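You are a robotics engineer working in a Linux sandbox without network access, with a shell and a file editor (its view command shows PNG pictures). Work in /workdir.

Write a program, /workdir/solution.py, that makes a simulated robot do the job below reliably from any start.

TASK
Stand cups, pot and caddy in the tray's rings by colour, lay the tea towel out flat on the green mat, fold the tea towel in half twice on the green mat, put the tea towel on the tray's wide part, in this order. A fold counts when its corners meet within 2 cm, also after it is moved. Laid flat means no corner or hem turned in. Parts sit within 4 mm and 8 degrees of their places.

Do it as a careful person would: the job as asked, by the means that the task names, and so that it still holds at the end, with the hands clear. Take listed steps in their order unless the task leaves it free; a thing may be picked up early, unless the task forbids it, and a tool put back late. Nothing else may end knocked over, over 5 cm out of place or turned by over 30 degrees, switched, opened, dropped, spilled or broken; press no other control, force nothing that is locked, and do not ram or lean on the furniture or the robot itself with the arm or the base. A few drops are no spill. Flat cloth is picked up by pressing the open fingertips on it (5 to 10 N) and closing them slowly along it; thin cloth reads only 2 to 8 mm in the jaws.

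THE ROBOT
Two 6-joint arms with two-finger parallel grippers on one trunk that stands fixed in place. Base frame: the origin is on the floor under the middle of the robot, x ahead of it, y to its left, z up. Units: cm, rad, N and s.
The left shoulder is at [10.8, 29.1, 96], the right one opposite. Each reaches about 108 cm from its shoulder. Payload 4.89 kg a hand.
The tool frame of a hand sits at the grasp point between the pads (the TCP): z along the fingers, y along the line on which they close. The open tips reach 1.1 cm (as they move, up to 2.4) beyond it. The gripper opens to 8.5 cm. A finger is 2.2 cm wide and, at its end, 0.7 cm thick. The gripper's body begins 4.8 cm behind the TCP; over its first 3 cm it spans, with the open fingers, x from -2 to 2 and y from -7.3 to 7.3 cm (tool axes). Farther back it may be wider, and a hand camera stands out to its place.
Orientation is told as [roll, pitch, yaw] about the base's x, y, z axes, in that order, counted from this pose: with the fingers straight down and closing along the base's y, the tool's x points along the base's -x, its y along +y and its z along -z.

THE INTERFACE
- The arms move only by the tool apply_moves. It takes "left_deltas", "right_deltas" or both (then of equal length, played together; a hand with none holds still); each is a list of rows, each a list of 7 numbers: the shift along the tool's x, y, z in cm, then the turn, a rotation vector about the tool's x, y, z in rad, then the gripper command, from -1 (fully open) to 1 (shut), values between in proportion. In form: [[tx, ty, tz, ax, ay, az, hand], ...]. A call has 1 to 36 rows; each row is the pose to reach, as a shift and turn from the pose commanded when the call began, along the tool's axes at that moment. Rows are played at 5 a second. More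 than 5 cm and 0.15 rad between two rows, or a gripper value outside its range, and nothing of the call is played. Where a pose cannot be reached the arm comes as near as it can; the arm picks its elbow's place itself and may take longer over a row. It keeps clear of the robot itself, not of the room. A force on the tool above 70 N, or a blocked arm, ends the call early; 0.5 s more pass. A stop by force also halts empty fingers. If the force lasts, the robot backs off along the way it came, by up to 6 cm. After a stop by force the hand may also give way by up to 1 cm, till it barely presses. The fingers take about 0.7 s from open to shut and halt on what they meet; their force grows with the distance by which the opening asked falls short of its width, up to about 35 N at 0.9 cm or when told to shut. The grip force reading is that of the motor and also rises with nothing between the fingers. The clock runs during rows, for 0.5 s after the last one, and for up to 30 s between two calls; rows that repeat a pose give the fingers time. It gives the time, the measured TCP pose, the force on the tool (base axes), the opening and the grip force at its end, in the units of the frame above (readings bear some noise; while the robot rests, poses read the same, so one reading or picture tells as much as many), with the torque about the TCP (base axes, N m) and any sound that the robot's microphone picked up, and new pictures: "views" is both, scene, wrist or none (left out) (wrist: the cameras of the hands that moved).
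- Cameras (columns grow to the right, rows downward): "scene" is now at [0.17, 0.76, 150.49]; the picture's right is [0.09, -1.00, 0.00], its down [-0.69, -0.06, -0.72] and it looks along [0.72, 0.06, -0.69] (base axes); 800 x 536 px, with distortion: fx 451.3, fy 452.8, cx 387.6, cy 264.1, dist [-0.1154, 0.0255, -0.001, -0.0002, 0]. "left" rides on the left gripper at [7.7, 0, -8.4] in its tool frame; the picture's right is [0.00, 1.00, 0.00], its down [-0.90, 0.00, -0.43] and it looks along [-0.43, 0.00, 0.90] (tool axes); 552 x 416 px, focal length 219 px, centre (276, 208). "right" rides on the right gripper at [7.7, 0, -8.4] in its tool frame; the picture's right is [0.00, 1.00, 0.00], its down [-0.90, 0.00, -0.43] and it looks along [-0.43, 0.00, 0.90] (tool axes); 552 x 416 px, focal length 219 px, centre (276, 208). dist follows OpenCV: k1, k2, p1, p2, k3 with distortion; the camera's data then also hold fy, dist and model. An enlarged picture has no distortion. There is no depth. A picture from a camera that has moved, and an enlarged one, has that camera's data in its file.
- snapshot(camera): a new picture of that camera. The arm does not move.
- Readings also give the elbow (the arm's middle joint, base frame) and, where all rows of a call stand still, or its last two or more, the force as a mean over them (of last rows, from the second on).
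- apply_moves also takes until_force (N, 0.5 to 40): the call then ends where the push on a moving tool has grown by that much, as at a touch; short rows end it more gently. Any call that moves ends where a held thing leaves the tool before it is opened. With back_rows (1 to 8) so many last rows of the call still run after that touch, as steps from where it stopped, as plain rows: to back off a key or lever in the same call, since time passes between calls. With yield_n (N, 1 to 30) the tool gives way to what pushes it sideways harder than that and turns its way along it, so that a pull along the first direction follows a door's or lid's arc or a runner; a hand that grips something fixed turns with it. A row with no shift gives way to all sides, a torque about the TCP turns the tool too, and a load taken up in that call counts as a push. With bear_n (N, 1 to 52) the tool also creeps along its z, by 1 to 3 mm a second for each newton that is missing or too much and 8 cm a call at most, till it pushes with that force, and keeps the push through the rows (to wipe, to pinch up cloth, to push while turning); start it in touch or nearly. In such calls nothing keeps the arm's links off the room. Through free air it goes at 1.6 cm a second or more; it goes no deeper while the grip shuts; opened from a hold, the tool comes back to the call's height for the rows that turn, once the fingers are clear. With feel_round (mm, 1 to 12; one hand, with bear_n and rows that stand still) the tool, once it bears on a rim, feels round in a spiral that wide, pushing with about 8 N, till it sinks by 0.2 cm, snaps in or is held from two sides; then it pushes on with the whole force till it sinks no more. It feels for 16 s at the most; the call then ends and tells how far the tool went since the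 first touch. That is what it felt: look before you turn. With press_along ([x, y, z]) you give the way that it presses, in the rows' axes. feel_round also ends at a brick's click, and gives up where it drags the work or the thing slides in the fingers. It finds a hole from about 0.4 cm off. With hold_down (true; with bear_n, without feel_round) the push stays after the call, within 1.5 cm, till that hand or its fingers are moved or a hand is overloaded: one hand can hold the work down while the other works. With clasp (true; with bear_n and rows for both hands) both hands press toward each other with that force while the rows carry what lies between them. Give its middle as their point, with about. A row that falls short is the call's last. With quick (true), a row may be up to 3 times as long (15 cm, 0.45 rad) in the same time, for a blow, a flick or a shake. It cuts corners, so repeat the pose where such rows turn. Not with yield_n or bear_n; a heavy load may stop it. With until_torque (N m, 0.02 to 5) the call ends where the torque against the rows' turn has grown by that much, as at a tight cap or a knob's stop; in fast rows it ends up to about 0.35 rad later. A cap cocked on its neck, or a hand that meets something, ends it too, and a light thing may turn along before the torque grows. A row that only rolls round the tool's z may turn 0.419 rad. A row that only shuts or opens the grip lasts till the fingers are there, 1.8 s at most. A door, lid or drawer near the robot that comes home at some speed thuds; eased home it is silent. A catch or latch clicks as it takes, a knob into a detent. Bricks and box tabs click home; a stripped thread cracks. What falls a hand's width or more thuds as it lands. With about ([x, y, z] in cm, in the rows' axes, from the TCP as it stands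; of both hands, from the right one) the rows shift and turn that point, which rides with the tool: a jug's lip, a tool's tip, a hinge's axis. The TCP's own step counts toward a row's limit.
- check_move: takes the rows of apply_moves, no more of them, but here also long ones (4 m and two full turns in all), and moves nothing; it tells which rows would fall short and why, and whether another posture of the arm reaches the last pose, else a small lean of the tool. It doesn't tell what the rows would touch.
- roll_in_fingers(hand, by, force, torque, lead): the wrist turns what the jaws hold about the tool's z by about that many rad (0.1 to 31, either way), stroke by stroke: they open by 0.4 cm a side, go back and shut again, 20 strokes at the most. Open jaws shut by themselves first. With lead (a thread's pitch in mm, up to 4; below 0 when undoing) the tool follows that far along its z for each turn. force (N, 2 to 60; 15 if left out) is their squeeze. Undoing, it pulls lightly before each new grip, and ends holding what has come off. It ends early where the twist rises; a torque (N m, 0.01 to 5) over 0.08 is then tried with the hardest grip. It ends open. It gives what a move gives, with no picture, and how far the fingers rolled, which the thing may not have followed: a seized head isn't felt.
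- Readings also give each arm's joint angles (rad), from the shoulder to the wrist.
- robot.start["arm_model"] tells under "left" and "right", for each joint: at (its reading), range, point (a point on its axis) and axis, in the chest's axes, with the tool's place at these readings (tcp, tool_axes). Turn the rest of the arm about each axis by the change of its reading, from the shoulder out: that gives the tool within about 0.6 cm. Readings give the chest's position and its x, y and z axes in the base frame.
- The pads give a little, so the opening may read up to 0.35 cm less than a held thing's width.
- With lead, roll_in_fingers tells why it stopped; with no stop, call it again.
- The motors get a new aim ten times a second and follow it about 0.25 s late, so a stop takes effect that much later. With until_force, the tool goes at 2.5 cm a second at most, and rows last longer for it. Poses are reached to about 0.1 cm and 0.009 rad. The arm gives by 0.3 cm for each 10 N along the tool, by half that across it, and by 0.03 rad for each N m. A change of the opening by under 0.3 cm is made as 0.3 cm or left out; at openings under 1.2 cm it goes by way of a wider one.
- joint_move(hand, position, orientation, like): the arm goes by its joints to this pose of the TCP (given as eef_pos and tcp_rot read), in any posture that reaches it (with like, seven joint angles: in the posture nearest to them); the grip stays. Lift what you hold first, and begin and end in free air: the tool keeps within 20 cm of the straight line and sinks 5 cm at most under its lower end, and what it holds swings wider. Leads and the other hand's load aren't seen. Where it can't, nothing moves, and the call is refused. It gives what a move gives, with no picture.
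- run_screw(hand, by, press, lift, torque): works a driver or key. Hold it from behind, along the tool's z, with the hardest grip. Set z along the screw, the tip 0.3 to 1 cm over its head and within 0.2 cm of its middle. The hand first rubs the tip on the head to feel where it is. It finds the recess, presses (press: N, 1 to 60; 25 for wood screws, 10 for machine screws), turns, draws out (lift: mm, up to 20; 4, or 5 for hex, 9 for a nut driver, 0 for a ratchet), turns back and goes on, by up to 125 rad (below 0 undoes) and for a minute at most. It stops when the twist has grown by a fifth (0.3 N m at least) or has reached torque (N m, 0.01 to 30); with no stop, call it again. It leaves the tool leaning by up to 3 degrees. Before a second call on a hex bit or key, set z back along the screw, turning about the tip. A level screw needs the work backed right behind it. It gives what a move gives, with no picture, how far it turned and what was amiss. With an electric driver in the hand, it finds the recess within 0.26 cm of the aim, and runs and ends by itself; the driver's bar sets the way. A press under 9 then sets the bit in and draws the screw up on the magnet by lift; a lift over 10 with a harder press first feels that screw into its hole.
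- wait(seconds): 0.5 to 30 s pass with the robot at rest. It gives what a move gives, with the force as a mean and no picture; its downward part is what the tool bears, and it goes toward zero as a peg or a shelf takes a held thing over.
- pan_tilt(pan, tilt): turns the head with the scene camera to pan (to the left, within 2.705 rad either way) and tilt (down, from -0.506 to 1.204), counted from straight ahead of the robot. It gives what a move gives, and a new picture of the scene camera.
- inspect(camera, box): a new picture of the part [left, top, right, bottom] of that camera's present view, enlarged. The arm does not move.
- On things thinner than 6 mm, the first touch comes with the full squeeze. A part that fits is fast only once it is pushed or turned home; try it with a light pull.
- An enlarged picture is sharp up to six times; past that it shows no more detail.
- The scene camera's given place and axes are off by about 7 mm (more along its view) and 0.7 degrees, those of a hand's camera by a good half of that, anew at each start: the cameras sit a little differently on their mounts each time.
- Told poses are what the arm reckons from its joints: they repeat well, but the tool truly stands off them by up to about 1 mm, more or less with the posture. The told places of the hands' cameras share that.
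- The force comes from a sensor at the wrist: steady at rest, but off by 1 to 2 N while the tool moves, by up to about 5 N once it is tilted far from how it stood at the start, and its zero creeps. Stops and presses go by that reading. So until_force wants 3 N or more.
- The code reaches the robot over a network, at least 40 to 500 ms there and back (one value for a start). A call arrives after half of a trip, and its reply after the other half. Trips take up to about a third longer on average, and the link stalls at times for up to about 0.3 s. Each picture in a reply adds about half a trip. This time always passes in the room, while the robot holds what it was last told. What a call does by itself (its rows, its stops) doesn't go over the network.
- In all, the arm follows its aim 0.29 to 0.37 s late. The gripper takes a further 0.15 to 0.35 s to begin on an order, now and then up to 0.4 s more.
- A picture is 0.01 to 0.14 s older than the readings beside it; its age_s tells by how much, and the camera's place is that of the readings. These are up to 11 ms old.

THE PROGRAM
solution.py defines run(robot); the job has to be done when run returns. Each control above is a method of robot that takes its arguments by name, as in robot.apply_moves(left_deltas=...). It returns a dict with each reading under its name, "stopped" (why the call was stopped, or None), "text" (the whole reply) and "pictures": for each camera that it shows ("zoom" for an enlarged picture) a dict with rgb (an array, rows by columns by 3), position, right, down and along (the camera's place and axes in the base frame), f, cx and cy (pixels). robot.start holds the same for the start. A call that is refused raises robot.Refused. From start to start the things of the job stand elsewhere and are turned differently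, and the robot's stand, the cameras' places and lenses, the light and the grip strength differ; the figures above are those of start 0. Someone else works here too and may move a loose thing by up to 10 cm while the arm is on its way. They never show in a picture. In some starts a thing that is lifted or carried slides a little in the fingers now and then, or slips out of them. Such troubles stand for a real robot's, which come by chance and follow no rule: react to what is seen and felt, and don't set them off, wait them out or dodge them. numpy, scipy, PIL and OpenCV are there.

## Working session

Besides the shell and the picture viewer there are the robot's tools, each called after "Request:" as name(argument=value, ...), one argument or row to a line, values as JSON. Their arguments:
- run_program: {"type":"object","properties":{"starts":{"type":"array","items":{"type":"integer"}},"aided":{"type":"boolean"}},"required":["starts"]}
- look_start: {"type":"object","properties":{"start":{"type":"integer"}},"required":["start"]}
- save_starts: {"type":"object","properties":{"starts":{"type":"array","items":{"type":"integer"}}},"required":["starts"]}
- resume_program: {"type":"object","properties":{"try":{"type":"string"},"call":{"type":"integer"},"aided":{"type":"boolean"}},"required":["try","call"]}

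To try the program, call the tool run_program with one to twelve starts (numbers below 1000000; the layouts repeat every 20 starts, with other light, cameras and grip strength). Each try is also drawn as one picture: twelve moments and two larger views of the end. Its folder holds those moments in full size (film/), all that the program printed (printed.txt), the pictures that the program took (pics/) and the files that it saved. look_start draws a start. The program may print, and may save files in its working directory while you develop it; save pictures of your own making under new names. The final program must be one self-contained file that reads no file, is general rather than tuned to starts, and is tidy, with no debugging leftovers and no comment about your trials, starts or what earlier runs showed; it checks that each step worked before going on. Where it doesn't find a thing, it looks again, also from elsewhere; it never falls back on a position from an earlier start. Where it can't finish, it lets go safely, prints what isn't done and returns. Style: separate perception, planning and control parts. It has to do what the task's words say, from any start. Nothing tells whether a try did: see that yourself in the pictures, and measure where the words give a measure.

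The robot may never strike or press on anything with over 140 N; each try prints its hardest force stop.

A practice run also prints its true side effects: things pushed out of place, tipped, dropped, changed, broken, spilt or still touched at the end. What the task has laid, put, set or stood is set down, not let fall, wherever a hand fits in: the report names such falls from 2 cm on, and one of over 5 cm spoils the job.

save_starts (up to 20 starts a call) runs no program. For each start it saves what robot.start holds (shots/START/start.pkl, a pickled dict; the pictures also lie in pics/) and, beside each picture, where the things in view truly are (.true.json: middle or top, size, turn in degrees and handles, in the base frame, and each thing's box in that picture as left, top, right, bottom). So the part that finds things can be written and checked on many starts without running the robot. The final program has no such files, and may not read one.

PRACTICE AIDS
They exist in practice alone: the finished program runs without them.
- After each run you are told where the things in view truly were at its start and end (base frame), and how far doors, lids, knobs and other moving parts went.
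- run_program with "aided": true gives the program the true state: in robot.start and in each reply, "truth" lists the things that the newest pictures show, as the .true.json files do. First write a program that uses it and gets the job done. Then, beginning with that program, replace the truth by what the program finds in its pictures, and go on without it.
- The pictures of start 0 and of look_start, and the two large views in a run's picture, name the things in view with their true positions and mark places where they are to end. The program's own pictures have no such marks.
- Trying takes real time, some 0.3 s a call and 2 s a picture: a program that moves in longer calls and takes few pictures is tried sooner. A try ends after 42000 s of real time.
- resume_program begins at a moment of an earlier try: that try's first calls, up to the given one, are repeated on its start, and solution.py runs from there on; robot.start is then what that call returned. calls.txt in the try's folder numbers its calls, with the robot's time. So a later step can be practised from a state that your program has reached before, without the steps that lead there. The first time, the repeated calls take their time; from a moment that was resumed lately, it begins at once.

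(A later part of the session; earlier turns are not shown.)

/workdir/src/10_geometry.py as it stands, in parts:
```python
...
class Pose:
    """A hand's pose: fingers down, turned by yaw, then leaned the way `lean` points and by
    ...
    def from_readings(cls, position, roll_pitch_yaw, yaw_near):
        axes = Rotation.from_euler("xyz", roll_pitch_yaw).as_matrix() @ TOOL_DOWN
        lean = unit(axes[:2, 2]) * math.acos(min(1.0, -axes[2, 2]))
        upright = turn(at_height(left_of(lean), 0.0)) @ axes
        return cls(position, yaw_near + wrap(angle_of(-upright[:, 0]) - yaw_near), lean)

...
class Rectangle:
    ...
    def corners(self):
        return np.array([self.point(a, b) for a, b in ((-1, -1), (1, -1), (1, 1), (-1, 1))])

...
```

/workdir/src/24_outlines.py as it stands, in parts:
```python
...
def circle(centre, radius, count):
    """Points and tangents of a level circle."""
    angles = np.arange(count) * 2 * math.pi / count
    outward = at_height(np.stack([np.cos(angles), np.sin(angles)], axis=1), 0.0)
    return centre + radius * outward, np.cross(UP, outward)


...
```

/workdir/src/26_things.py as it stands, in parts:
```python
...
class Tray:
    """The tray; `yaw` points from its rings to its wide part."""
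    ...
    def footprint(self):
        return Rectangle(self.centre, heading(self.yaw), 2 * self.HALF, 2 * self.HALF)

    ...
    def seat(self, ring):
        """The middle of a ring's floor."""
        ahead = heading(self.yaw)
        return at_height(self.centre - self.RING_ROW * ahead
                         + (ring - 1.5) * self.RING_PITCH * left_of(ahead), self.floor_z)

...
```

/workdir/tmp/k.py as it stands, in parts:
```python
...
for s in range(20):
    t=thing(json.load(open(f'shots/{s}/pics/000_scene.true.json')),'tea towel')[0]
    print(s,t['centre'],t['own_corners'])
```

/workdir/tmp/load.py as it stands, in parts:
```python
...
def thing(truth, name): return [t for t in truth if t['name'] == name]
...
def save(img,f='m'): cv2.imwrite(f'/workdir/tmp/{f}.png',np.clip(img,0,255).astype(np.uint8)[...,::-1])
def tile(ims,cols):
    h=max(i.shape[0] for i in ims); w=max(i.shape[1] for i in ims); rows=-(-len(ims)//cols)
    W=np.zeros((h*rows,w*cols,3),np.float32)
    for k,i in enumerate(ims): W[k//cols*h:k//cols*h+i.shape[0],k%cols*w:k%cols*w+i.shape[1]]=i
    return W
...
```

```bash
cd /workdir; for f in exp/base.py exp/kin.py exp/cl.py exp/e5.py exp/e4.py tmp/load.py tmp/t5.py tmp/mont.py; do echo "#### $f"; cat $f; done
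```

```text
#### exp/base.py
import math, time, pickle
import numpy as np, cv2
from scipy.spatial.transform import Rotation as Rot

R0 = np.diag([-1.0, 1.0, -1.0])
def rpy(r=0., p=0., y=0.):
    return Rot.from_euler('xyz', [r, p, y]).as_matrix() @ R0
def grip_cmd(w):
    return float(np.clip(1 - 2 * w / 8.5, -1, 1))

class Bot:
    def __init__(s, robot):
        s.r = robot; s.last = robot.start; s.n = 0
        s.g = {h: (-1.0 if robot.start[h + '_width'] > 7 else 1.0) for h in ('left', 'right')}
    def pose(s, h):
        return np.array(s.last[h + '_eef_pos'], float), rpy(*s.last[h + '_tcp_rot'])
    def show(s, tag=''):
        l = s.last
        print(tag, 't', l['time'], 'stop', l['stopped'], *[f"{h[0]} {l[h+'_eef_pos']} {l[h+'_tcp_rot']} F{l[h+'_ft_force']} w{l[h+'_width']} g{l[h+'_gripper_force']}" for h in ('left','right')])
    def path(s, paths, step=4.0, astep=0.13, hold=0, **kw):
        """paths: hand -> list of (p, R, g) waypoints; played together"""
        cur = {h: (*s.pose(h), s.g[h]) for h in paths}
        dense = {h: [] for h in paths}
        for k in range(len(next(iter(paths.values())))):
            n = 1; tg = {}
            for h in paths:
                p, R, g = paths[h][k]
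                p = cur[h][0] if p is None else np.array(p, float); R = cur[h][1] if R is None else R; g = cur[h][2] if g is None else g
                tg[h] = (p, R, g)
                n = max(n, math.ceil(np.linalg.norm(p - cur[h][0]) / step), math.ceil(Rot.from_matrix(cur[h][1].T @ R).magnitude() / astep))
            for h in paths:
                rv = Rot.from_matrix(cur[h][1].T @ tg[h][1]).as_rotvec()
                for i in range(1, n + 1):
                    a = i / n
                    dense[h].append((cur[h][0] + a * (tg[h][0] - cur[h][0]), cur[h][1] @ Rot.from_rotvec(a * rv).as_matrix(), cur[h][2] + a * (tg[h][2] - cur[h][2])))
                cur[h] = tg[h]
        for h in paths: dense[h] += [dense[h][-1]] * hold
        return s.play(dense, **kw)
    def play(s, dense, **kw):
        N = len(next(iter(dense.values())))
        for i in range(0, N, 36):
            a = {}
            for h in dense:
                p0, Q = s.pose(h)
                a[h + '_deltas'] = [[*map(float, Q.T @ (p - p0)), *map(float, Rot.from_matrix(Q.T @ R).as_rotvec()), float(g)] for p, R, g in dense[h][i:i + 36]]
                s.g[h] = a[h + '_deltas'][-1][6]
            s.last = s.r.apply_moves(**a, **kw)
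            if s.last['stopped']: break
        return s.last
    def go(s, h, p=None, R=None, g=None, **kw):
        return s.path({h: [(p, R, g)]}, **kw)
    def grip(s, h, g, n=1, **kw):
        s.g[h] = g
        s.last = s.r.apply_moves(**{h + '_deltas': [[0, 0, 0, 0, 0, 0, g]] * n}, **kw)
        return s.last
    def snap(s, c):
        r = s.r.snapshot(camera=c); s.truth = r.get('truth'); return r['pictures'][c]
    def zoom(s, c, box):
        r = s.r.inspect(camera=c, box=[int(b) for b in box]); s.truth = r.get('truth'); return r['pictures']['zoom']
def thing(truth, name):
    if isinstance(truth, dict): truth = truth.get('things', truth)
    return [t for t in truth if t['name'] == name]
#### exp/kin.py
class ArmModel:
    """Forward and inverse kinematics of one arm, from the robot's own description."""
    def __init__(self, model, chest_pos, chest_axes):
        self.used = [i for i, a in enumerate(model['axis']) if np.linalg.norm(a) > 0.5]
        C = np.array(chest_axes, float).T
        self.at = np.array(model['at'], float)[self.used]
        self.range = np.array(model['range'], float)[self.used]
        self.points = np.array(model['point'], float)[self.used] @ C.T + chest_pos
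        axes = np.array(model['axis'], float)[self.used] @ C.T
        self.axes = axes / np.linalg.norm(axes, axis=1, keepdims=True)
        self.tcp = C @ np.array(model['tcp'], float) + chest_pos
        self.tool = Rot.from_matrix(C @ np.array(model['tool_axes'], float).T).as_matrix()
    def forward(self, q):
        R, t = np.eye(3), np.zeros(3)
        turns = Rot.from_rotvec(self.axes * (q - self.at)[:, None]).as_matrix()
        points, axes = [], []
        for turn, point, axis in zip(turns, self.points, self.axes):
            points.append(R @ point + t); axes.append(R @ axis)
            t = t + R @ (point - turn @ point); R = R @ turn
        return R @ self.tcp + t, R @ self.tool, np.array(points), np.array(axes)
    def inverse(self, p, R, q, margin=0.0):
        q = np.array(q, float)
        lo, hi = self.range[:, 0] + 0.02, self.range[:, 1] - 0.02
        lo[2] += margin
        for _ in range(60):
            p1, R1, points, axes = self.forward(q)
            e = np.r_[p - p1, 30 * Rot.from_matrix(R @ R1.T).as_rotvec()]
            if np.linalg.norm(e) < 0.03: return q
            J = np.r_[np.cross(axes, p1 - points).T, 30 * axes.T]
            dq = J.T @ np.linalg.solve(J @ J.T + 2.0 * np.eye(6), e)
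            q = np.clip(q + dq * min(1, 0.4 / np.abs(dq).max()), lo, hi)
        return None
def leaning(yaw, lean_dir, lean):
    """tool straight down turned by yaw, then fingers leaned toward the horizontal direction lean_dir"""
    ax = np.array([math.sin(lean_dir), -math.cos(lean_dir), 0])
    return Rot.from_rotvec(ax * lean).as_matrix() @ rpy(0, 0, yaw)
#### exp/cl.py
T0 = time.time(); LOG = open('log.txt', 'a')
def P(*a): print(*a, file=LOG, flush=True)
def corners(b):
    return np.array(thing(b.truth, 'tea towel')[0]['own_corners'])
def log(b, tag, hs=('left', 'right')):
    l = b.last
    extra = [x[:150] for x in l['text'].split('\n') if 'reach' in x or 'short' in x]
    P(f"{tag:9s} real {time.time()-T0:5.0f} t {l['time']:5.1f} {(l['stopped'] or '')[:60]}", *[f"{h[0]} {l[h+'_eef_pos']} Fz{l[h+'_ft_force']} w{l[h+'_width']} g{l[h+'_gripper_force']}" for h in hs], *extra)
BASE = {'left': np.array([6., 42]), 'right': np.array([6., -42])}
def setup(robot):
    b = Bot(robot); b.truth = robot.start.get('truth')
    st = robot.start
    am = st.get('arm_model') or pickle.load(open('/workdir/shots/0/start.pkl', 'rb'))['arm_model']
    b.model = {h: ArmModel(am[h], np.array(st['chest position']), st['chest axes']) for h in BASE}
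    return b
def ok(b, h, p, R):
    m = b.model[h]
    return m.inverse(np.array(p, float), R, np.array(b.last[h + '_joint angles'])[m.used], 0.2) is not None
def free_R(b, h, p, yaw):
    az = math.atan2(p[1] - BASE[h][1], p[0] - BASE[h][0])
    for l in np.arange(0, 1.4, 0.08):
        R = leaning(yaw, az, l)
        if ok(b, h, p, R): return R
    P('unreachable', h, p); return leaning(yaw, az, 0.6)
def level_R(b, h, p, yaw):
    az = math.atan2(p[1] - BASE[h][1], p[0] - BASE[h][0])
    d = yaw if math.cos(yaw - az) > 0 else yaw + math.pi
    for l in np.arange(0, 0.9, 0.05):
        R = leaning(yaw, d, l)
        if ok(b, h, p, R) and ok(b, h, np.array(p) + [0, 0, 5], R): return R
    P('unreachable level', h, p); return leaning(yaw, d, 0.3)
def yaw_for(h, d):
    """yaw with the jaws closing along d; camera kept on the outer/near side"""
    y = math.atan2(d[1], d[0]) - math.pi / 2
    mid = -0.7 if h == 'left' else 0.7
    return (y - mid + math.pi / 2) % math.pi - math.pi / 2 + mid
def tip_pose(b, h, xy, yaw, z=72.0):
    R = level_R(b, h, [xy[0], xy[1], z + 2.4], yaw)
    return np.array([xy[0], xy[1], z + 1.1 * abs(R[2, 0])]) - 2.3 * R[:, 2], R
def pinch(b, spec, w=4.0, depth=0.0, rows=6):
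    """spec: hand -> (xy, yaw)"""
    tg = {h: tip_pose(b, h, *spec[h]) for h in spec}; g0 = grip_cmd(w)
    b.path({h: [(p + [0, 0, 7], R, g0)] for h, (p, R) in tg.items()}, step=4.9, astep=0.145); log(b, 'above', spec)
    b.play({h: [(p + [0, 0, dz], R, g0) for dz in (4, 2, 1, 0.4, -depth, -depth)] for h, (p, R) in tg.items()}); log(b, 'press', spec)
    b.last = b.r.apply_moves(**{h + '_deltas': [[0, 0, -0.2 * (g - g0) / (1 - g0), 0, 0, 0, g] for g in [*np.linspace(g0, 1, rows + 1)[1:], 1, 1, 1]] for h in spec})
    for h in spec: b.g[h] = 1
    log(b, 'closed', spec)
def carry(b, spec, step=4.0, hold=0):
    """spec: hand -> list of (xyz of tip, yaw)"""
    paths = {}
    for h in spec:
        paths[h] = []
        for p, yaw in spec[h]:
            R = free_R(b, h, np.array(p) + [0, 0, 2.3], yaw)
            paths[h].append((np.array(p, float) - 2.3 * R[:, 2], R, None))
    b.path(paths, step=step, hold=hold); log(b, 'carried', spec)
def tip(b, h):
    p, R = b.pose(h); return p + 2.3 * R[:, 2]
def release(b, hs, w=4.0, away=None):
    g = grip_cmd(w); d = {}
    for h in hs:
        p, R = b.pose(h); a = np.zeros(3) if away is None else np.array(away[h], float)
        d[h] = [(p, R, g)] * 4 + [(p + a * k / 3 + [0, 0, dz], R, g) for k, dz in ((1, 0.7), (2, 2), (3, 4), (3, 8), (3, 12))]
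    b.play(d); log(b, 'released', hs)
def look(b, mat, tag='', zoom=True):
    b.path({'right': [([mat[0] - 14, mat[1] - 2, 108], rpy(0, 0.1, 0), -1)], 'left': [([55, 40, 100], rpy(), None)]}, step=4.9, astep=0.145)
    p = b.snap('right'); pics = [p]
    if zoom: pics.append(b.zoom('right', [116, 20, 436, 261]))
    t = thing(b.truth, 'tea towel')[0]
    P('LOOK', tag, t['own_corners'], t['lies_open'], 'top', t['top_z'])
    return pics
def unit(v):
    v = np.array(v, float); return v / np.linalg.norm(v)
#### exp/e5.py
CAM = np.array([7.7, 0, -8.4])
def view(b, h, target, dist, yaw, pitch, up=0.2):
    R = rpy(0, pitch, yaw); a = 0.445 - up
    ray = R @ np.array([-math.sin(a), 0, math.cos(a)])
    p = np.array(target, float) - dist * ray - R @ CAM
    return p, R
def run(robot):
    b = setup(robot); T = robot.start['truth']; D = {'truth': T, 'pics': []}
    def keep(tag, p): D['pics'].append((tag, p))
    mat = np.array(thing(T, 'green mat')[0]['top']); near = mat[0] - 26; left = mat[1] + 27
    tray = thing(T, 'tea tray')[0]; wide = np.array(thing(T, "tray's wide part")[0]['top']); tc = np.array(tray['centre'])
    b.path({'right': [([50, -50, 104], rpy(), None)], 'left': [([45, 65, 104], rpy(), None)]}, step=4.9)
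    s = b.snap('scene'); keep('scene', s)
    def proj(p):
        d = np.array(p) - s['position']; return s['cx'] + s['f'] * (d @ s['right']) / (d @ s['along']), s['cy'] + s['f'] * (d @ s['down']) / (d @ s['along'])
    u, v = proj([near + 20, left + 15, 72]); keep('scenezoom', b.zoom('scene', [u - 135, v - 90, u + 135, v + 90]))
    for h, tgt in (('right', [near + 14, left - 22, 72]), ('left', [near + 18, left + 14, 72])):
        for dist, yaw, pitch in ((44, 0, 0), (36, 1.2, 0.15), (30, 0.4, -0.4), (38, -1.2, 0.1), (32, -0.3, 0.35)):
            p, R = view(b, h, tgt, dist, yaw, pitch)
            if not ok(b, h, p, R): P('no', h, dist, yaw); continue
            b.go(h, p, R, step=4.9, astep=0.145, hold=1); log(b, 'calib', [h]); keep('calib_' + h, b.snap(h))
        if h == 'right': b.go(h, [50, -50, 104], rpy(), step=4.9, astep=0.145)
    n = unit((tc - wide)[:2]); rc = np.r_[tc[:2] + 10.05 * n, 72.7]
    for pitch in (0.0, -0.15, -0.3, -0.45, -0.6, -0.75):
        p, R = view(b, 'left', rc, 28, 0, pitch)
        if ok(b, 'left', p, R): break
    b.go('left', p, R, step=4.9, astep=0.145, hold=1); keep('rings', b.snap('left')); keep('ringszoom', b.zoom('left', [136, 50, 416, 261]))
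    for t in T:
        if t['name'] in ('small tea cup', 'sugar pot', 'tea caddy'):
            for pitch in (0.0, -0.15, -0.3, -0.45, -0.6):
                R = rpy(0, pitch, 0); p = np.array(t['centre']) + [0, 0, 9]
                if ok(b, 'left', p, R): break
            b.go('left', p, R, step=4.9, astep=0.145, hold=1); keep('obj ' + t['name'], b.snap('left'))
            if t['name'] == 'sugar pot': keep('potzoom', b.zoom('left', [196, 110, 356, 231]))
    pickle.dump(D, open('data.pkl', 'wb'))
#### exp/e4.py
def close_test(b, h, xy, yaw, w, mode, depth=0.0):
    p, R = tip_pose(b, h, xy, yaw); g0 = grip_cmd(w)
    b.path({h: [(p + [0, 0, 5], R, g0)]}, step=4.9, astep=0.145)
    b.play({h: [(p + [0, 0, dz], R, g0) for dz in (2, 0.6, -depth)]}); log(b, 'press', [h])
    b.zoom(h, [156, 150, 396, 331])
    if mode == 'one': rows = [[0, 0, 0, 0, 0, 0, 1]]
    elif mode == 'two': rows = [[0, 0, 0, 0, 0, 0, grip_cmd(w / 2)], [0, 0, 0, 0, 0, 0, 1]]
    elif mode == 'wig': rows = [[0.15 * (-1) ** i, 0, 0, 0, 0, 0, g] for i, g in enumerate([*np.linspace(g0, 1, 6)[1:], 1, 1])]
    b.last = b.r.apply_moves(**{h + '_deltas': rows}); b.g[h] = 1; log(b, 'closed ' + mode, [h])
    b.zoom(h, [156, 150, 396, 331])
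    b.go(h, p + [0, 0, 6], step=3); log(b, 'lifted', [h])
    b.zoom(h, [156, 150, 396, 331]); P(corners(b).tolist())
    b.go(h, p + [0, 0, 0.6], step=3)
    b.play({h: [(p + [0, 0, dz], R, g0) for dz in (0.6, 2, 5, 8)]}); log(b, 'released', [h])
    b.zoom(h, [156, 100, 396, 281]); P(corners(b).tolist())
def run(robot):
    b = setup(robot); b.snap('right'); c = corners(b); P(c.tolist())
    for w, inside, along, mode in ((3, 1.0, 1.8, 'one'), (3, 2.2, 1.8, 'wig'), (4, 1.0, 1.8, 'two')):
        c = corners(b)
        e = unit(c[2, :2] - c[3, :2]); n = np.array([-e[1], e[0]])
        if n @ (c[0, :2] - c[3, :2]) < 0: n = -n
        P('TEST', w, inside, along, mode)
        close_test(b, 'right', c[3, :2] + along * e + inside * n, yaw_for('right', n), w, mode)
#### tmp/load.py
import glob,pickle,json,time,sys,os
for f in sorted(glob.glob('/workdir/src/*.py')): exec(compile(open(f).read(),f,'exec'))
def thing(truth, name): return [t for t in truth if t['name'] == name]
def data(s): return pickle.load(open(f'/workdir/runs/006_start{s}/data.pkl','rb'))
def loadpic(f):
    p=json.load(open(f[:-4]+'.json')); p['rgb']=cv2.imread(f)[...,::-1].copy(); return p
def save(img,f='m'): cv2.imwrite(f'/workdir/tmp/{f}.png',np.clip(img,0,255).astype(np.uint8)[...,::-1])
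def tile(ims,cols):
    h=max(i.shape[0] for i in ims); w=max(i.shape[1] for i in ims); rows=-(-len(ims)//cols)
    W=np.zeros((h*rows,w*cols,3),np.float32)
    for k,i in enumerate(ims): W[k//cols*h:k//cols*h+i.shape[0],k%cols*w:k%cols*w+i.shape[1]]=i
    return W
SS=(0,3,5,7,9,12,14,16)
np.set_printoptions(precision=2,suppress=True,linewidth=160)
#### tmp/t5.py
exec(open('/workdir/tmp/load.py').read())
M=pickle.load(open('tmp/mounts.pkl','rb'))
NM={'cup':'small tea cup','pot':'sugar pot','caddy':'tea caddy'}
for s in SS:
    D=data(s); T=D['truth']; mat=Rectangle(**M[s,'mat']); P=dict(D['pics']); t0=time.time()
    shots=[(t[6:],p) for t,p in D['pics'] if t.startswith('calib')]+[('scene',P['scenezoom'])]
    wh={c:M[s,c][1] for c in ('left','right','scene')}
    mo,mat,worst=calibrate_mounts(shots,wh,mat,72.)
    views=[View(P['scenezoom'],mo['scene'],wh['scene'])]+[View(p,mo['left'],wh['left'],8.5) for t,p in D['pics'] if t=='calib_left'][:3:2]
    low,high=np.array([mat.centre[0]-32,mat.centre[1]]),np.array([mat.centre[0]+32,mat.centre[1]+75])
    t1=time.time(); tray=find_tray(views,low,high,72.); t2=time.time()
    tt=thing(T,'tea tray')[0]
    print(s,'worst',round(worst,2),'tray',tray and (tray.centre-tt['centre'][:2],round(math.degrees(wrap(tray.yaw-math.radians(tt['yaw']))),1),round(refine_tray(views,tray)[1],2),[k.name for k in ring_kinds(views,tray)]))
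    for k in KINDS:
        r=search_kind(views,k,low,high,tray)
        print('   ',k.name,[(round(t.score,2),round(min(distance(t.foot[:2],x['centre'][:2]) for x in thing(T,NM[k.name])),2)) for t in r])
    print('   time',round(t1-t0,1),round(t2-t1,1),round(time.time()-t2,1))
#### tmp/mont.py
import sys
from PIL import Image, ImageDraw
def mont(files, out, cols=3, w=None):
    ims=[Image.open(f).convert('RGB') for f in files]
    if w: ims=[im.resize((w,int(im.height*w/im.width)),Image.LANCZOS) for im in ims]
    cw=max(i.width for i in ims); ch=max(i.height for i in ims)
    rows=(len(ims)+cols-1)//cols
    W=Image.new('RGB',(cw*cols,ch*rows)); d=ImageDraw.Draw(W)
    for k,(im,f) in enumerate(zip(ims,files)):
        W.paste(im,((k%cols)*cw,(k//cols)*ch)); d.text(((k%cols)*cw+3,(k//cols)*ch+2),f.replace('runs/','').replace('pics/','').replace('.png',''),fill=(255,255,0),stroke_width=1,stroke_fill=(0,0,0))
    W.save(out)
if __name__=='__main__':
    mont(sys.argv[3:],'/workdir/tmp/m.png',int(sys.argv[1]),int(sys.argv[2]) or None)
```

View /workdir/start0/pics/000_scene.png

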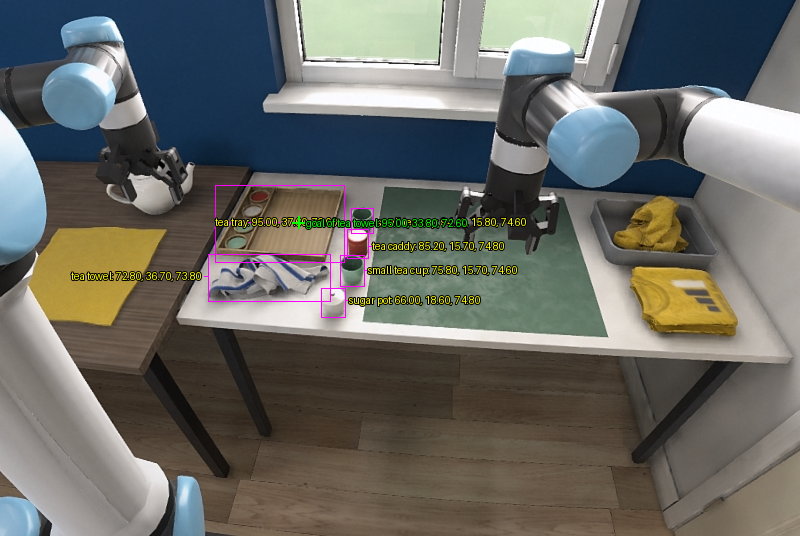

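```bash
cd /workdir; python3 -c "
import pickle,pprint
d=pickle.load(open('shots/0/start.pkl','rb'))
for k,v in d.items():
    if k=='pictures':
        for c,p in v.items(): print(c,{a:(b if a!='rgb' else b.shape) for a,b in p.items()})
    else: print(k, v)
"; cat shots/0/pics/000_scene.true.json | head -c 3500
```

```text
stopped None
text time: 0.0
left_eef_pos: [62.81, 48.76, 103.69]
left_tcp_rot: [-0.002, 0.002, 0.0]
left_ft_force: [0.0, 0.0, 0.0]
left_ft_torque: [0.0, 0.0, 0.0]
left_width: 8.52
left_gripper_force: 0.1
left_joint angles: [-0.356, 0.182, 0.0, 1.644, 1.824, 1.571, -0.354]
left_elbow: [13.51, 44.0, 137.8]
right_eef_pos: [54.8, -11.82, 103.89]
right_tcp_rot: [0.0, 0.0, -0.002]
right_ft_force: [0.0, 0.0, 0.0]
right_ft_torque: [0.0, 0.0, 0.0]
right_width: 8.52
right_gripper_force: 0.0
right_joint angles: [0.318, 0.185, 0.0, 1.637, 1.822, 1.571, 0.319]
right_elbow: [13.2, -38.9, 137.8]
chest position: [0.01, 0.0, 96.0]
chest axes: [[1.0, -0.0002, 0.0], [0.0002, 1.0, 0.0], [0.0, 0.0, 1.0]]
head pan, tilt: [0.087, 0.766]
time 0.0
left_eef_pos [62.81, 48.76, 103.69]
left_tcp_rot [-0.002, 0.002, 0.0]
left_ft_force [0.0, 0.0, 0.0]
left_ft_torque [0.0, 0.0, 0.0]
left_width 8.52
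left_gripper_force 0.1
left_joint angles [-0.356, 0.182, 0.0, 1.644, 1.824, 1.571, -0.354]
left_elbow [13.51, 44.0, 137.8]
right_eef_pos [54.8, -11.82, 103.89]
right_tcp_rot [0.0, 0.0, -0.002]
right_ft_force [0.0, 0.0, 0.0]
right_ft_torque [0.0, 0.0, 0.0]
right_width 8.52
right_gripper_force 0.0
right_joint angles [0.318, 0.185, 0.0, 1.637, 1.822, 1.571, 0.319]
right_elbow [13.2, -38.9, 137.8]
chest position [0.01, 0.0, 96.0]
chest axes [[1.0, -0.0002, 0.0], [0.0002, 1.0, 0.0], [0.0, 0.0, 1.0]]
head pan, tilt [0.087, 0.766]
scene {'position': array([  0.17,   0.76, 150.49]), 'right': array([ 0.0869, -0.9962,  0.    ]), 'down': array([-0.6913, -0.0603, -0.7201]), 'along': array([ 0.7173,  0.0626, -0.6939]), 'f': 451.3, 'cx': 387.6, 'cy': 264.1, 'fy': 452.8, 'dist': array([-0.1154,  0.0255, -0.001 , -0.0002,  0.    ]), 'model': 'radial', 'age_s': 0.108, 'rgb': (536, 800, 3)}
right {'position': array([ 47.12, -11.81, 112.41]), 'right': array([1.1e-03, 1.0e+00, 3.0e-04]), 'down': array([ 0.9025, -0.0012,  0.4309]), 'along': array([ 4.309e-01, -1.000e-04, -9.025e-01]), 'f': 218.7, 'cx': 276.0, 'cy': 208.0, 'age_s': 0.127, 'rgb': (416, 552, 3)}
left {'position': array([ 55.02,  48.77, 112.17]), 'right': array([-6.0e-04,  1.0e+00, -1.8e-03]), 'down': array([0.9029, 0.0014, 0.4299]), 'along': array([ 0.4299, -0.0013, -0.9029]), 'f': 218.7, 'cx': 276.0, 'cy': 208.0, 'age_s': 0.121, 'rgb': (416, 552, 3)}
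arm_model {'left': {'at': [-0.3557, 0.18186, 0.0, 1.6441, 1.82457, 1.56992, -0.35465], 'range': [[-2.96706, 2.96706], [-1.65806, 1.95477], [0.0, 0.0], [0.03491, 2.86234], [-1.15192, 4.76475], [-2.96706, 2.96706], [-3.05433, 3.05433]], 'point': [[6.0, 42.0, 0.0], [10.81, 29.06, 0.0], [10.81, 29.06, 0.0], [13.45, 44.02, 41.8], [49.0, 57.23, 31.9], [53.43, 45.32, 31.9], [62.79, 48.79, 21.89]], 'axis': [[0.0, 0.0, -1.0], [-0.3482, 0.9374, 0.0], [0.0, 0.0, 0.0], [-0.3482, 0.9374, 0.0], [0.3482, -0.9374, 0.0], [0.9374, 0.3482, -0.0014], [0.001, 0.0013, 1.0]], 'slides': [False, False, False, False, False, False, False], 'tcp': [62.78, 48.77, 7.69], 'tool_axes': [[-1.0, -0.001, 0.001], [-0.001, 1.0, -0.0013], [-0.001, -0.0013, -1.0]]}, 'right': {'at': [0.318, 0.18448, 0.0, 1.6366, 1.8216, 1.57045, 0.31887], 'range': [[-2.96706, 2.96706], [-1.65806, 1.95477], [0.0, 0.0], [0.03491, 2.86234], [-1.15192, 4.76475], [-2.96706, 2.96706], [-3.05433, 3.05433]], 'point': [[6.0, -42.0, 0.0], [1.69, -28.89, 0.0], [1.69, -28.89, 0.0], [13.19, -38.9, 41.78], [49.26, -27.03, 32.07], [45.29, -14.96, 32.07], [54.79, -11.83, 22.07]], 'axis': [[0.0, 0.0, 1.0], [-0.3126, 0.9499, 0.0], [0.0, 0.0, 0.0], [-0.3126, 0.9499, 0.0], [0.3126, -0.9499, 0.0], [-0.9499, -0.3126, -0.0004], [0.0003, 0.0005, -1.0]], 'slides': [False, False, False, False, False, False, False], 'tcp': [54.8, -11.82, 7.87], 'tool_axes': [[-1.0, 0.001, -0.0003], [0.001, 1.0, 0.0005], [0.0003, 0.0005, -1.0]]}}
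{"time_s": 0.0, "things": [{"name": "tea tray", "centre": [95.0, 37.6, 73.0], "size": [28.4, 28.4, 2.0], "yaw": -90.0, "tilt": 0, "foot_top_z": [72.0, 74.0], "box": [215, 185, 344, 262]}, {"name": "small tea cup", "centre": [75.8, 15.7, 74.6], "size": [5.6, 5.5, 5.2], "yaw": 102.0, "tilt": 0, "foot_top_z": [72.0, 77.2], "box": [340, 255, 364, 286]}, {"name": "small tea cup", "centre": [94.4, 15.8, 74.6], "size": [5.6, 5.5, 5.2], "yaw": -115.0, "tilt": 0, "foot_top_z": [72.0, 77.2], "box": [351, 208, 373, 233]}, {"name": "sugar pot", "centre": [66.0, 18.6, 74.8], "size": [5.4, 5.4, 5.7], "yaw": -113.0, "tilt": 0, "foot_top_z": [72.0, 77.7], "box": [321, 288, 345, 317]}, {"name": "tea caddy", "centre": [85.2, 15.7, 74.8], "size": [5.0, 5.0, 5.7], "yaw": 167.0, "tilt": 0, "foot_top_z": [72.0, 77.7], "box": [347, 229, 368, 258]}, {"name": "tea towel", "centre": [72.8, 36.7, 73.8], "corners": [[78.2, 22.4, 72.1], [71.5, 49.4, 72.2], [66.4, 48.2, 72.4], [69.4, 26.0, 72.1]], "top_z": 78.1, "own_corners": [[71.5, 49.4, 72.2], [67.0, 41.7, 72.1], [78.2, 22.4, 72.1], [68.9, 30.4, 74.0]], "lies_open": 0.19, "box": [208, 254, 330, 301]}, {"name": "green mat", "top": [89.0, -15.2, 72.0], "size": [54.0, 52.0], "yaw": -90.0}, {"name": "tray's wide part", "top": [95.0, 33.8, 72.6], "size": [19.4, 27.0], "yaw": -90.0}]}
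```

```bash
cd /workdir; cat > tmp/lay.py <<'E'
exec(open('/workdir/tmp/load.py').read())
ims=[]
for s in range(20):
    T=json.load(open(f'shots/{s}/pics/000_scene.true.json'))['things']
    im=np.full((330,400,3),255,np.uint8)
    P=lambda p:(int((75-p[1])*4),int((122-p[0])*4))
    m=thing(T,'green mat')[0]['top']; cv2.rectangle(im,P([m[0]+26,m[1]+27]),P([m[0]-26,m[1]-27]),(190,230,190),-1)
    t=thing(T,'tea tray')[0]; w=thing(T,"tray's wide part")[0]['top']
    tr=Tray(np.array(t['centre'][:2]),math.radians(t['yaw']),72.)
    cv2.polylines(im,[np.int32([P(c) for c in tr.footprint.corners()])],True,(150,100,30),1)
    for r,c in enumerate([(0,160,0),(0,160,0),(120,120,120),(220,0,0)]): cv2.circle(im,P(tr.seat(r)),12,c,1)
    for n,c in (('small tea cup',(0,160,0)),('sugar pot',(120,120,120)),('tea caddy',(220,0,0))):
        for x in thing(T,n): cv2.circle(im,P(x['centre']),11,c,-1)
    tw=thing(T,'tea towel')[0]; cv2.polylines(im,[np.int32([P(c) for c in tw['corners']])],True,(0,0,255),1)
    for k,c in enumerate(tw['own_corners']): cv2.putText(im,str(k),P(c),0,0.4,(0,0,200))
    for r in (91,99): cv2.circle(im,P([6,42]),r*4,(200,200,200),1); cv2.circle(im,P([6,-42]),r*4,(230,200,200),1)
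    cv2.putText(im,str(s),(5,20),0,0.7,(0,0,0)); cv2.rectangle(im,(0,0),(399,329),(0,0,0))
    ims.append(im)
save(tile(ims,5))
E
python3 tmp/lay.py
```

```text
(no output)
```

View /workdir/tmp/m.png

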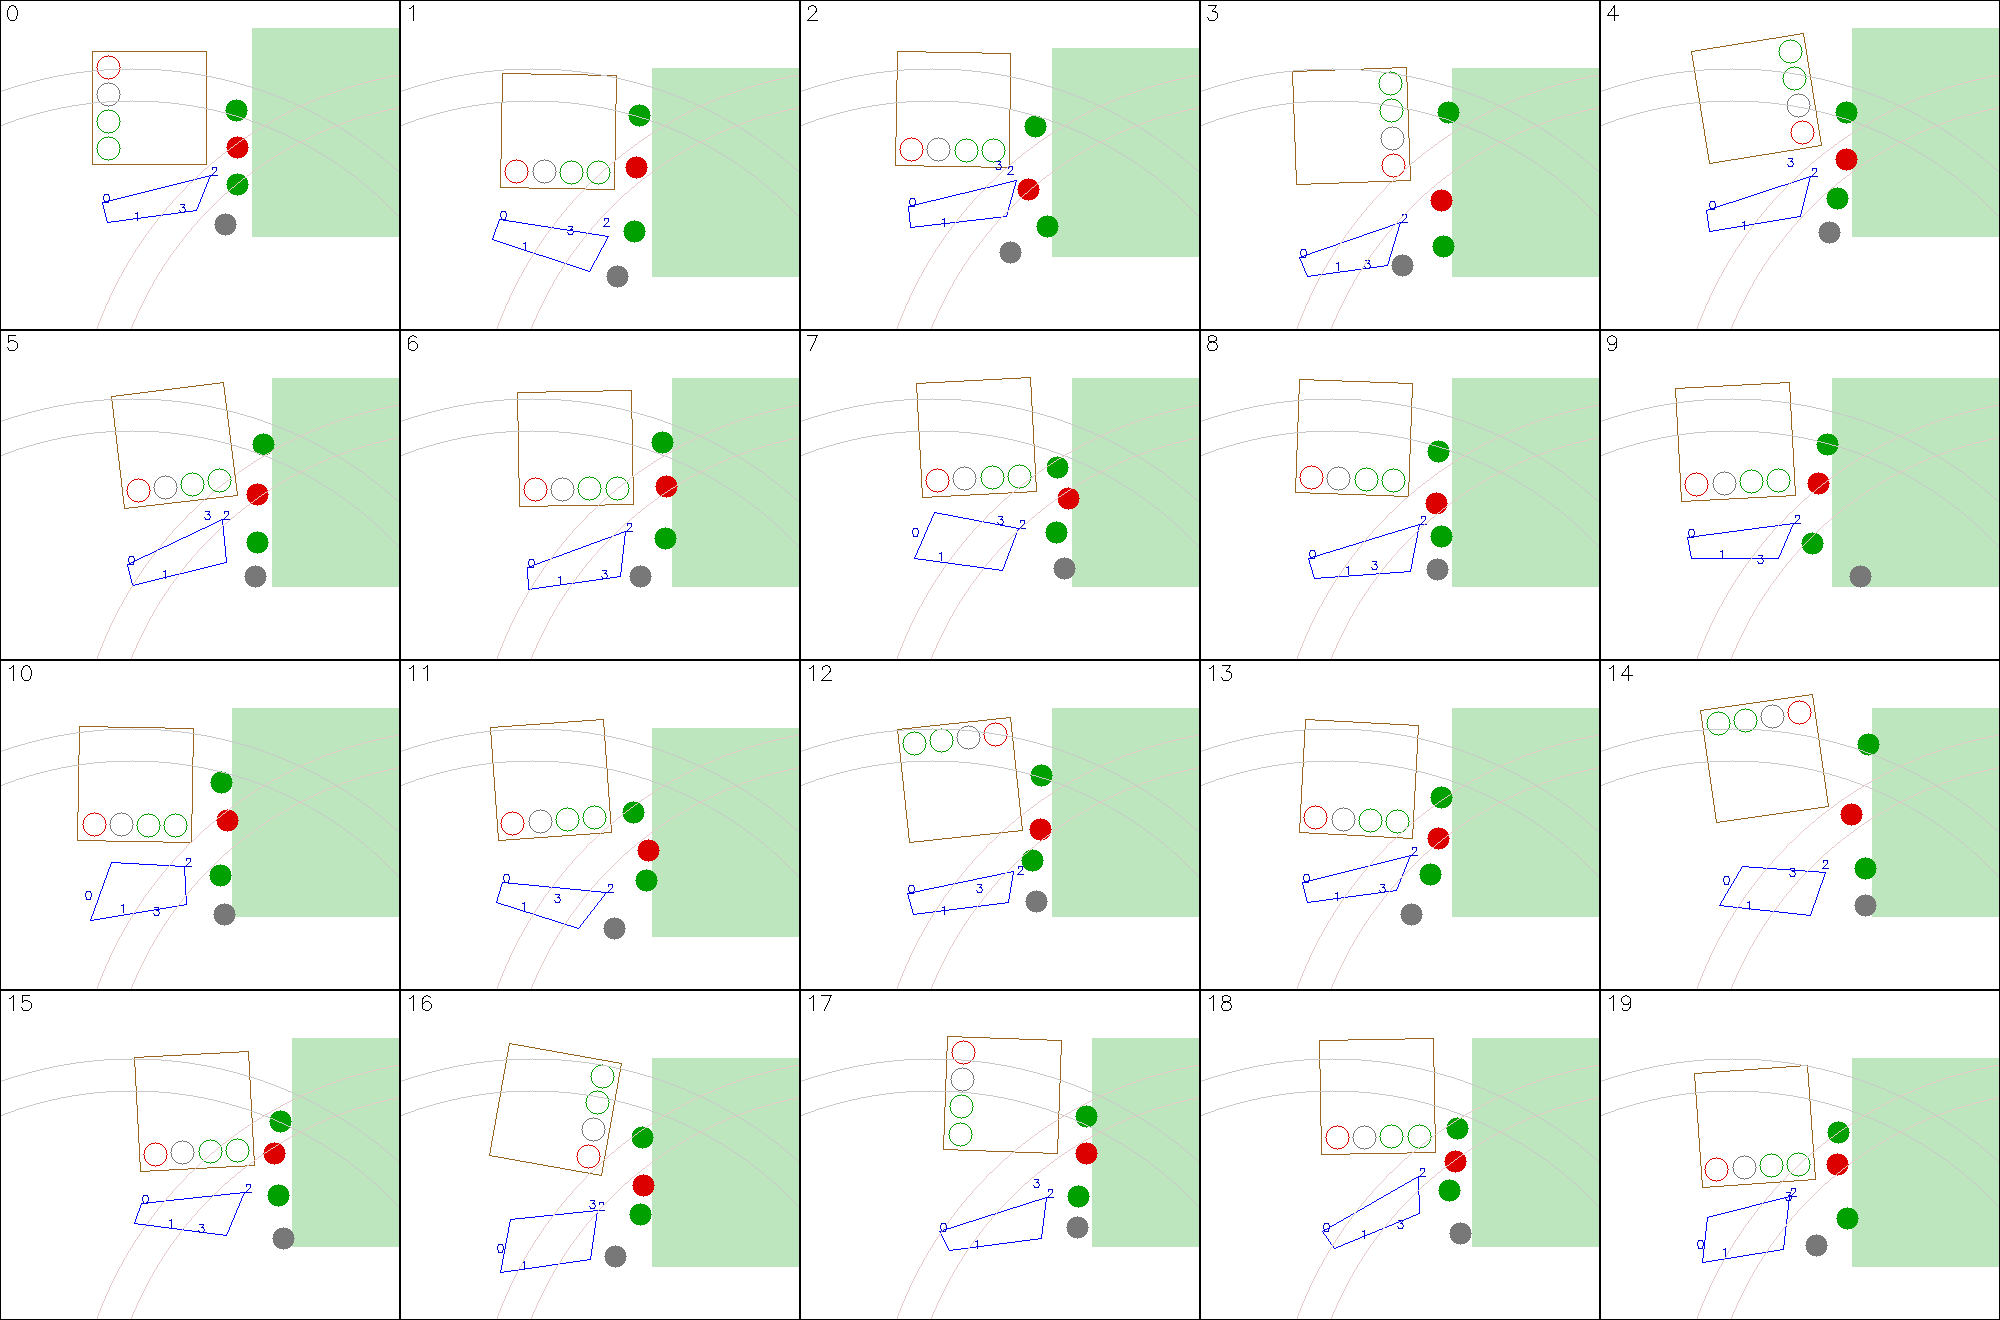

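```bash
cd /workdir; cat tmp/t1.py tmp/t2.py; python3 - <<'E'
exec(open('/workdir/tmp/load.py').read())
for s in range(0,20,2):
    d=pickle.load(open(f'shots/{s}/start.pkl','rb'))
    o=[]
    for h in ('left','right'):
        P=Pose.from_readings(d[h+'_eef_pos'],d[h+'_tcp_rot'],0); p=d['pictures'][h]
        o+=[P.position,P.axes.T@(p['position']-P.position),P.axes.T@p['along'],round(p['f'])]
    print(s,*o,d['head pan, tilt'],d['pictures']['scene']['position'],d['chest position'])
E
head -c 1500 runs/006_start0/calls.txt
```

```text
exec(open('/workdir/tmp/load.py').read())
M={}
for s in range(20):
    d=pickle.load(open(f'shots/{s}/start.pkl','rb'))['pictures']
    vs=[View(d[c],white=white_of(d[c]['rgb']),opening=o) for c,o in (('scene',None),('right',8.5))]
    print(guess_table_height(*vs),end=' ')
print()
for s in SS:
    D=data(s); mt=thing(D['truth'],'green mat')[0]['top']
    sc=D['pics'][0][1]; v=View(sc,white=white_of(sc['rgb'])); mat=find_mat(v,72)
    M[s,'scene']=(np.zeros(6),table_white([v],mat,72)); 
    print(s,'scene',mat.centre-mt[:2],mat.along,round(mat.length,1),round(mat.width,1),white_of(sc['rgb']),M[s,'scene'][1])
    for h in ('right','left'):
        pics=[p for t,p in D['pics'] if t=='calib_'+h]; t0=time.time()
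        w=table_white([View(p,opening=8.5) for p in pics],mat,72)
        m,mat2,fit=calibrate_mount(pics,w,mat,72.0); M[s,h]=(m,w)
        if h=='right': mat=mat2; M[s,'mat']=mat.__dict__
        print('  ',h,m[:3],np.degrees(m[3:]),'fit',round(fit,2),'near-left corner err',mat2.point(1,1)-np.array([mt[0]-26,mt[1]+27]),round(mat2.length,2),round(mat2.width,2),w,round(time.time()-t0,1))
pickle.dump(M,open('tmp/mounts.pkl','wb'))
exec(open('/workdir/tmp/load.py').read())
M=pickle.load(open('tmp/mounts.pkl','rb'))
for s in SS:
    D=data(s); mt=thing(D['truth'],'green mat')[0]['top']; mat=Rectangle(np.array(mt[:2]),np.array([0,1.]),54,52)
    for h in ('right','left'):
        pics=[p for t,p in D['pics'] if t=='calib_'+h]; m,w=M[s,h]
        edges=[mat_edge_pixels(View(p,m,w,opening=8.5),mat,72,0.8) for p in pics]
        def mis(c,foc):
            C=at_height(mat.corners(),72.0); r=[]
            for p,(px,sd) in zip(pics,edges):
                v=View(dict(p,rgb=p['rgb'][:1,:1],f=p['f']*(1+foc*c[6]),cx=p['cx']+(foc>1)*c[7],cy=p['cy']+(foc>1)*c[8]),c[:6])
                pl=np.cross(C-v.position,np.roll(C,-1,0)-v.position); pl/=np.linalg.norm(pl,axis=1,keepdims=True)
                r.append(v.focal[0]*(v.rays(px)*pl[sd]).sum(1))
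            return np.concatenate(r)
        out=[]
        for foc in (0,1):
            r=optimize.least_squares(mis,np.r_[m,0,0,0],args=(foc,),loss='soft_l1',f_scale=.3); out+=[r.x[:3],np.degrees(r.x[3:6]),round(100*r.x[6],2),round(np.median(np.abs(r.fun)),2),'|']
        print(s,h[0],m[:3],'|',*out,np.bincount(np.concatenate([e[1] for e in edges])))
0 [ 62.81  48.76 103.69] [ 7.81 -0.01 -8.46] [-0.43  0.    0.9 ] 219 [ 54.8  -11.82 103.89] [ 7.68 -0.01 -8.52] [-0.43  0.    0.9 ] 219 [0.087, 0.766] [  0.17   0.76 150.49] [0.01, 0.0, 96.0]
2 [ 55.32  41.11 100.9 ] [ 7.77  0.07 -8.44] [-0.43 -0.    0.9 ] 219 [55.42 -8.54 98.75] [ 7.67  0.04 -8.54] [-0.43 -0.    0.9 ] 219 [0.042, 0.754] [  0.26   0.37 150.6 ] [0.0, -0.0, 96.0]
4 [52.91 39.69 98.06] [ 7.59  0.04 -8.5 ] [-0.43 -0.    0.9 ] 219 [ 55.62  -7.05 102.69] [ 7.69 -0.02 -8.58] [-0.43  0.    0.9 ] 219 [-0.007, 0.78] [  0.13  -0.07 150.37] [-0.01, -0.02, 96.0]
6 [ 65.06  46.71 103.64] [ 7.64  0.05 -8.22] [-0.43 -0.    0.9 ] 219 [ 54.73 -12.22  99.77] [ 7.67  0.03 -8.59] [-0.43 -0.    0.9 ] 219 [-0.059, 0.826] [ -0.12  -0.5  149.98] [-0.0, 0.02, 96.01]
8 [64.43 44.47 96.89] [ 7.75 -0.03 -8.49] [-0.43  0.    0.9 ] 219 [ 58.98 -14.98 104.25] [ 7.71  0.04 -8.54] [-0.43 -0.    0.9 ] 219 [0.028, 0.792] [  0.07   0.25 150.27] [-0.0, 0.0, 95.97]
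10 [ 59.25  44.98 105.12] [ 7.6   0.05 -8.48] [-0.43  0.    0.9 ] 219 [56.05 -2.03 99.01] [ 7.69 -0.02 -8.57] [-0.43  0.    0.9 ] 219 [0.157, 0.785] [  0.     1.35 150.33] [0.01, 0.0, 96.01]
12 [63.72 46.01 97.11] [ 7.77 -0.06 -8.48] [-0.43  0.    0.9 ] 219 [ 54.98 -10.69  98.23] [ 7.72 -0.01 -8.61] [-0.43  0.    0.9 ] 219 [0.056, 0.766] [  0.19   0.49 150.49] [-0.01, -0.01, 95.99]
14 [55.31 39.8  97.34] [ 7.76 -0.09 -8.48] [-0.43  0.    0.9 ] 219 [ 54.6  -12.73  97.12] [ 7.69  0.03 -8.57] [-0.43  0.    0.9 ] 219 [-0.04, 0.806] [ -0.01  -0.34 150.15] [0.01, 0.0, 96.01]
16 [47.84 39.69 97.22] [ 7.76 -0.04 -8.46] [-0.43 -0.    0.9 ] 219 [64.17 -7.76 97.87] [ 7.84  0.03 -8.5 ] [-0.43  0.    0.9 ] 219 [0.063, 0.808] [ -0.03   0.54 150.13] [-0.01, -0.01, 96.0]
18 [ 52.45  42.23 100.46] [ 7.64 -0.03 -8.46] [-0.43 -0.    0.9 ] 219 [64.03 -8.85 98.35] [ 7.69 -0.04 -8.56] [-0.43 -0.    0.9 ] 219 [0.056, 0.77] [  0.17   0.49 150.47] [0.01, 0.0, 96.0]
1 2.5 s apply_moves
2 2.8 s snapshot
3 3.1 s inspect
4 6.4 s apply_moves
5 6.6 s snapshot
6 9.7 s apply_moves
7 9.9 s snapshot
8 12.6 s apply_moves
9 12.8 s snapshot
10 16.5 s apply_moves
11 16.7 s snapshot
12 19.8 s apply_moves
13 23.3 s apply_moves
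14 23.5 s snapshot
15 26.6 s apply_moves
16 26.9 s snapshot
17 29.5 s apply_moves
18 29.8 s snapshot
19 33.4 s apply_moves
20 33.7 s snapshot
21 36.8 s apply_moves
22 37.0 s snapshot
23 37.4 s inspect
24 40.2 s apply_moves
25 40.5 s snapshot
26 42.6 s apply_moves
27 42.8 s snapshot
28 45.3 s apply_moves
29 45.6 s snapshot
30 45.9 s inspect
31 48.0 s apply_moves
32 48.2 s snapshot
```

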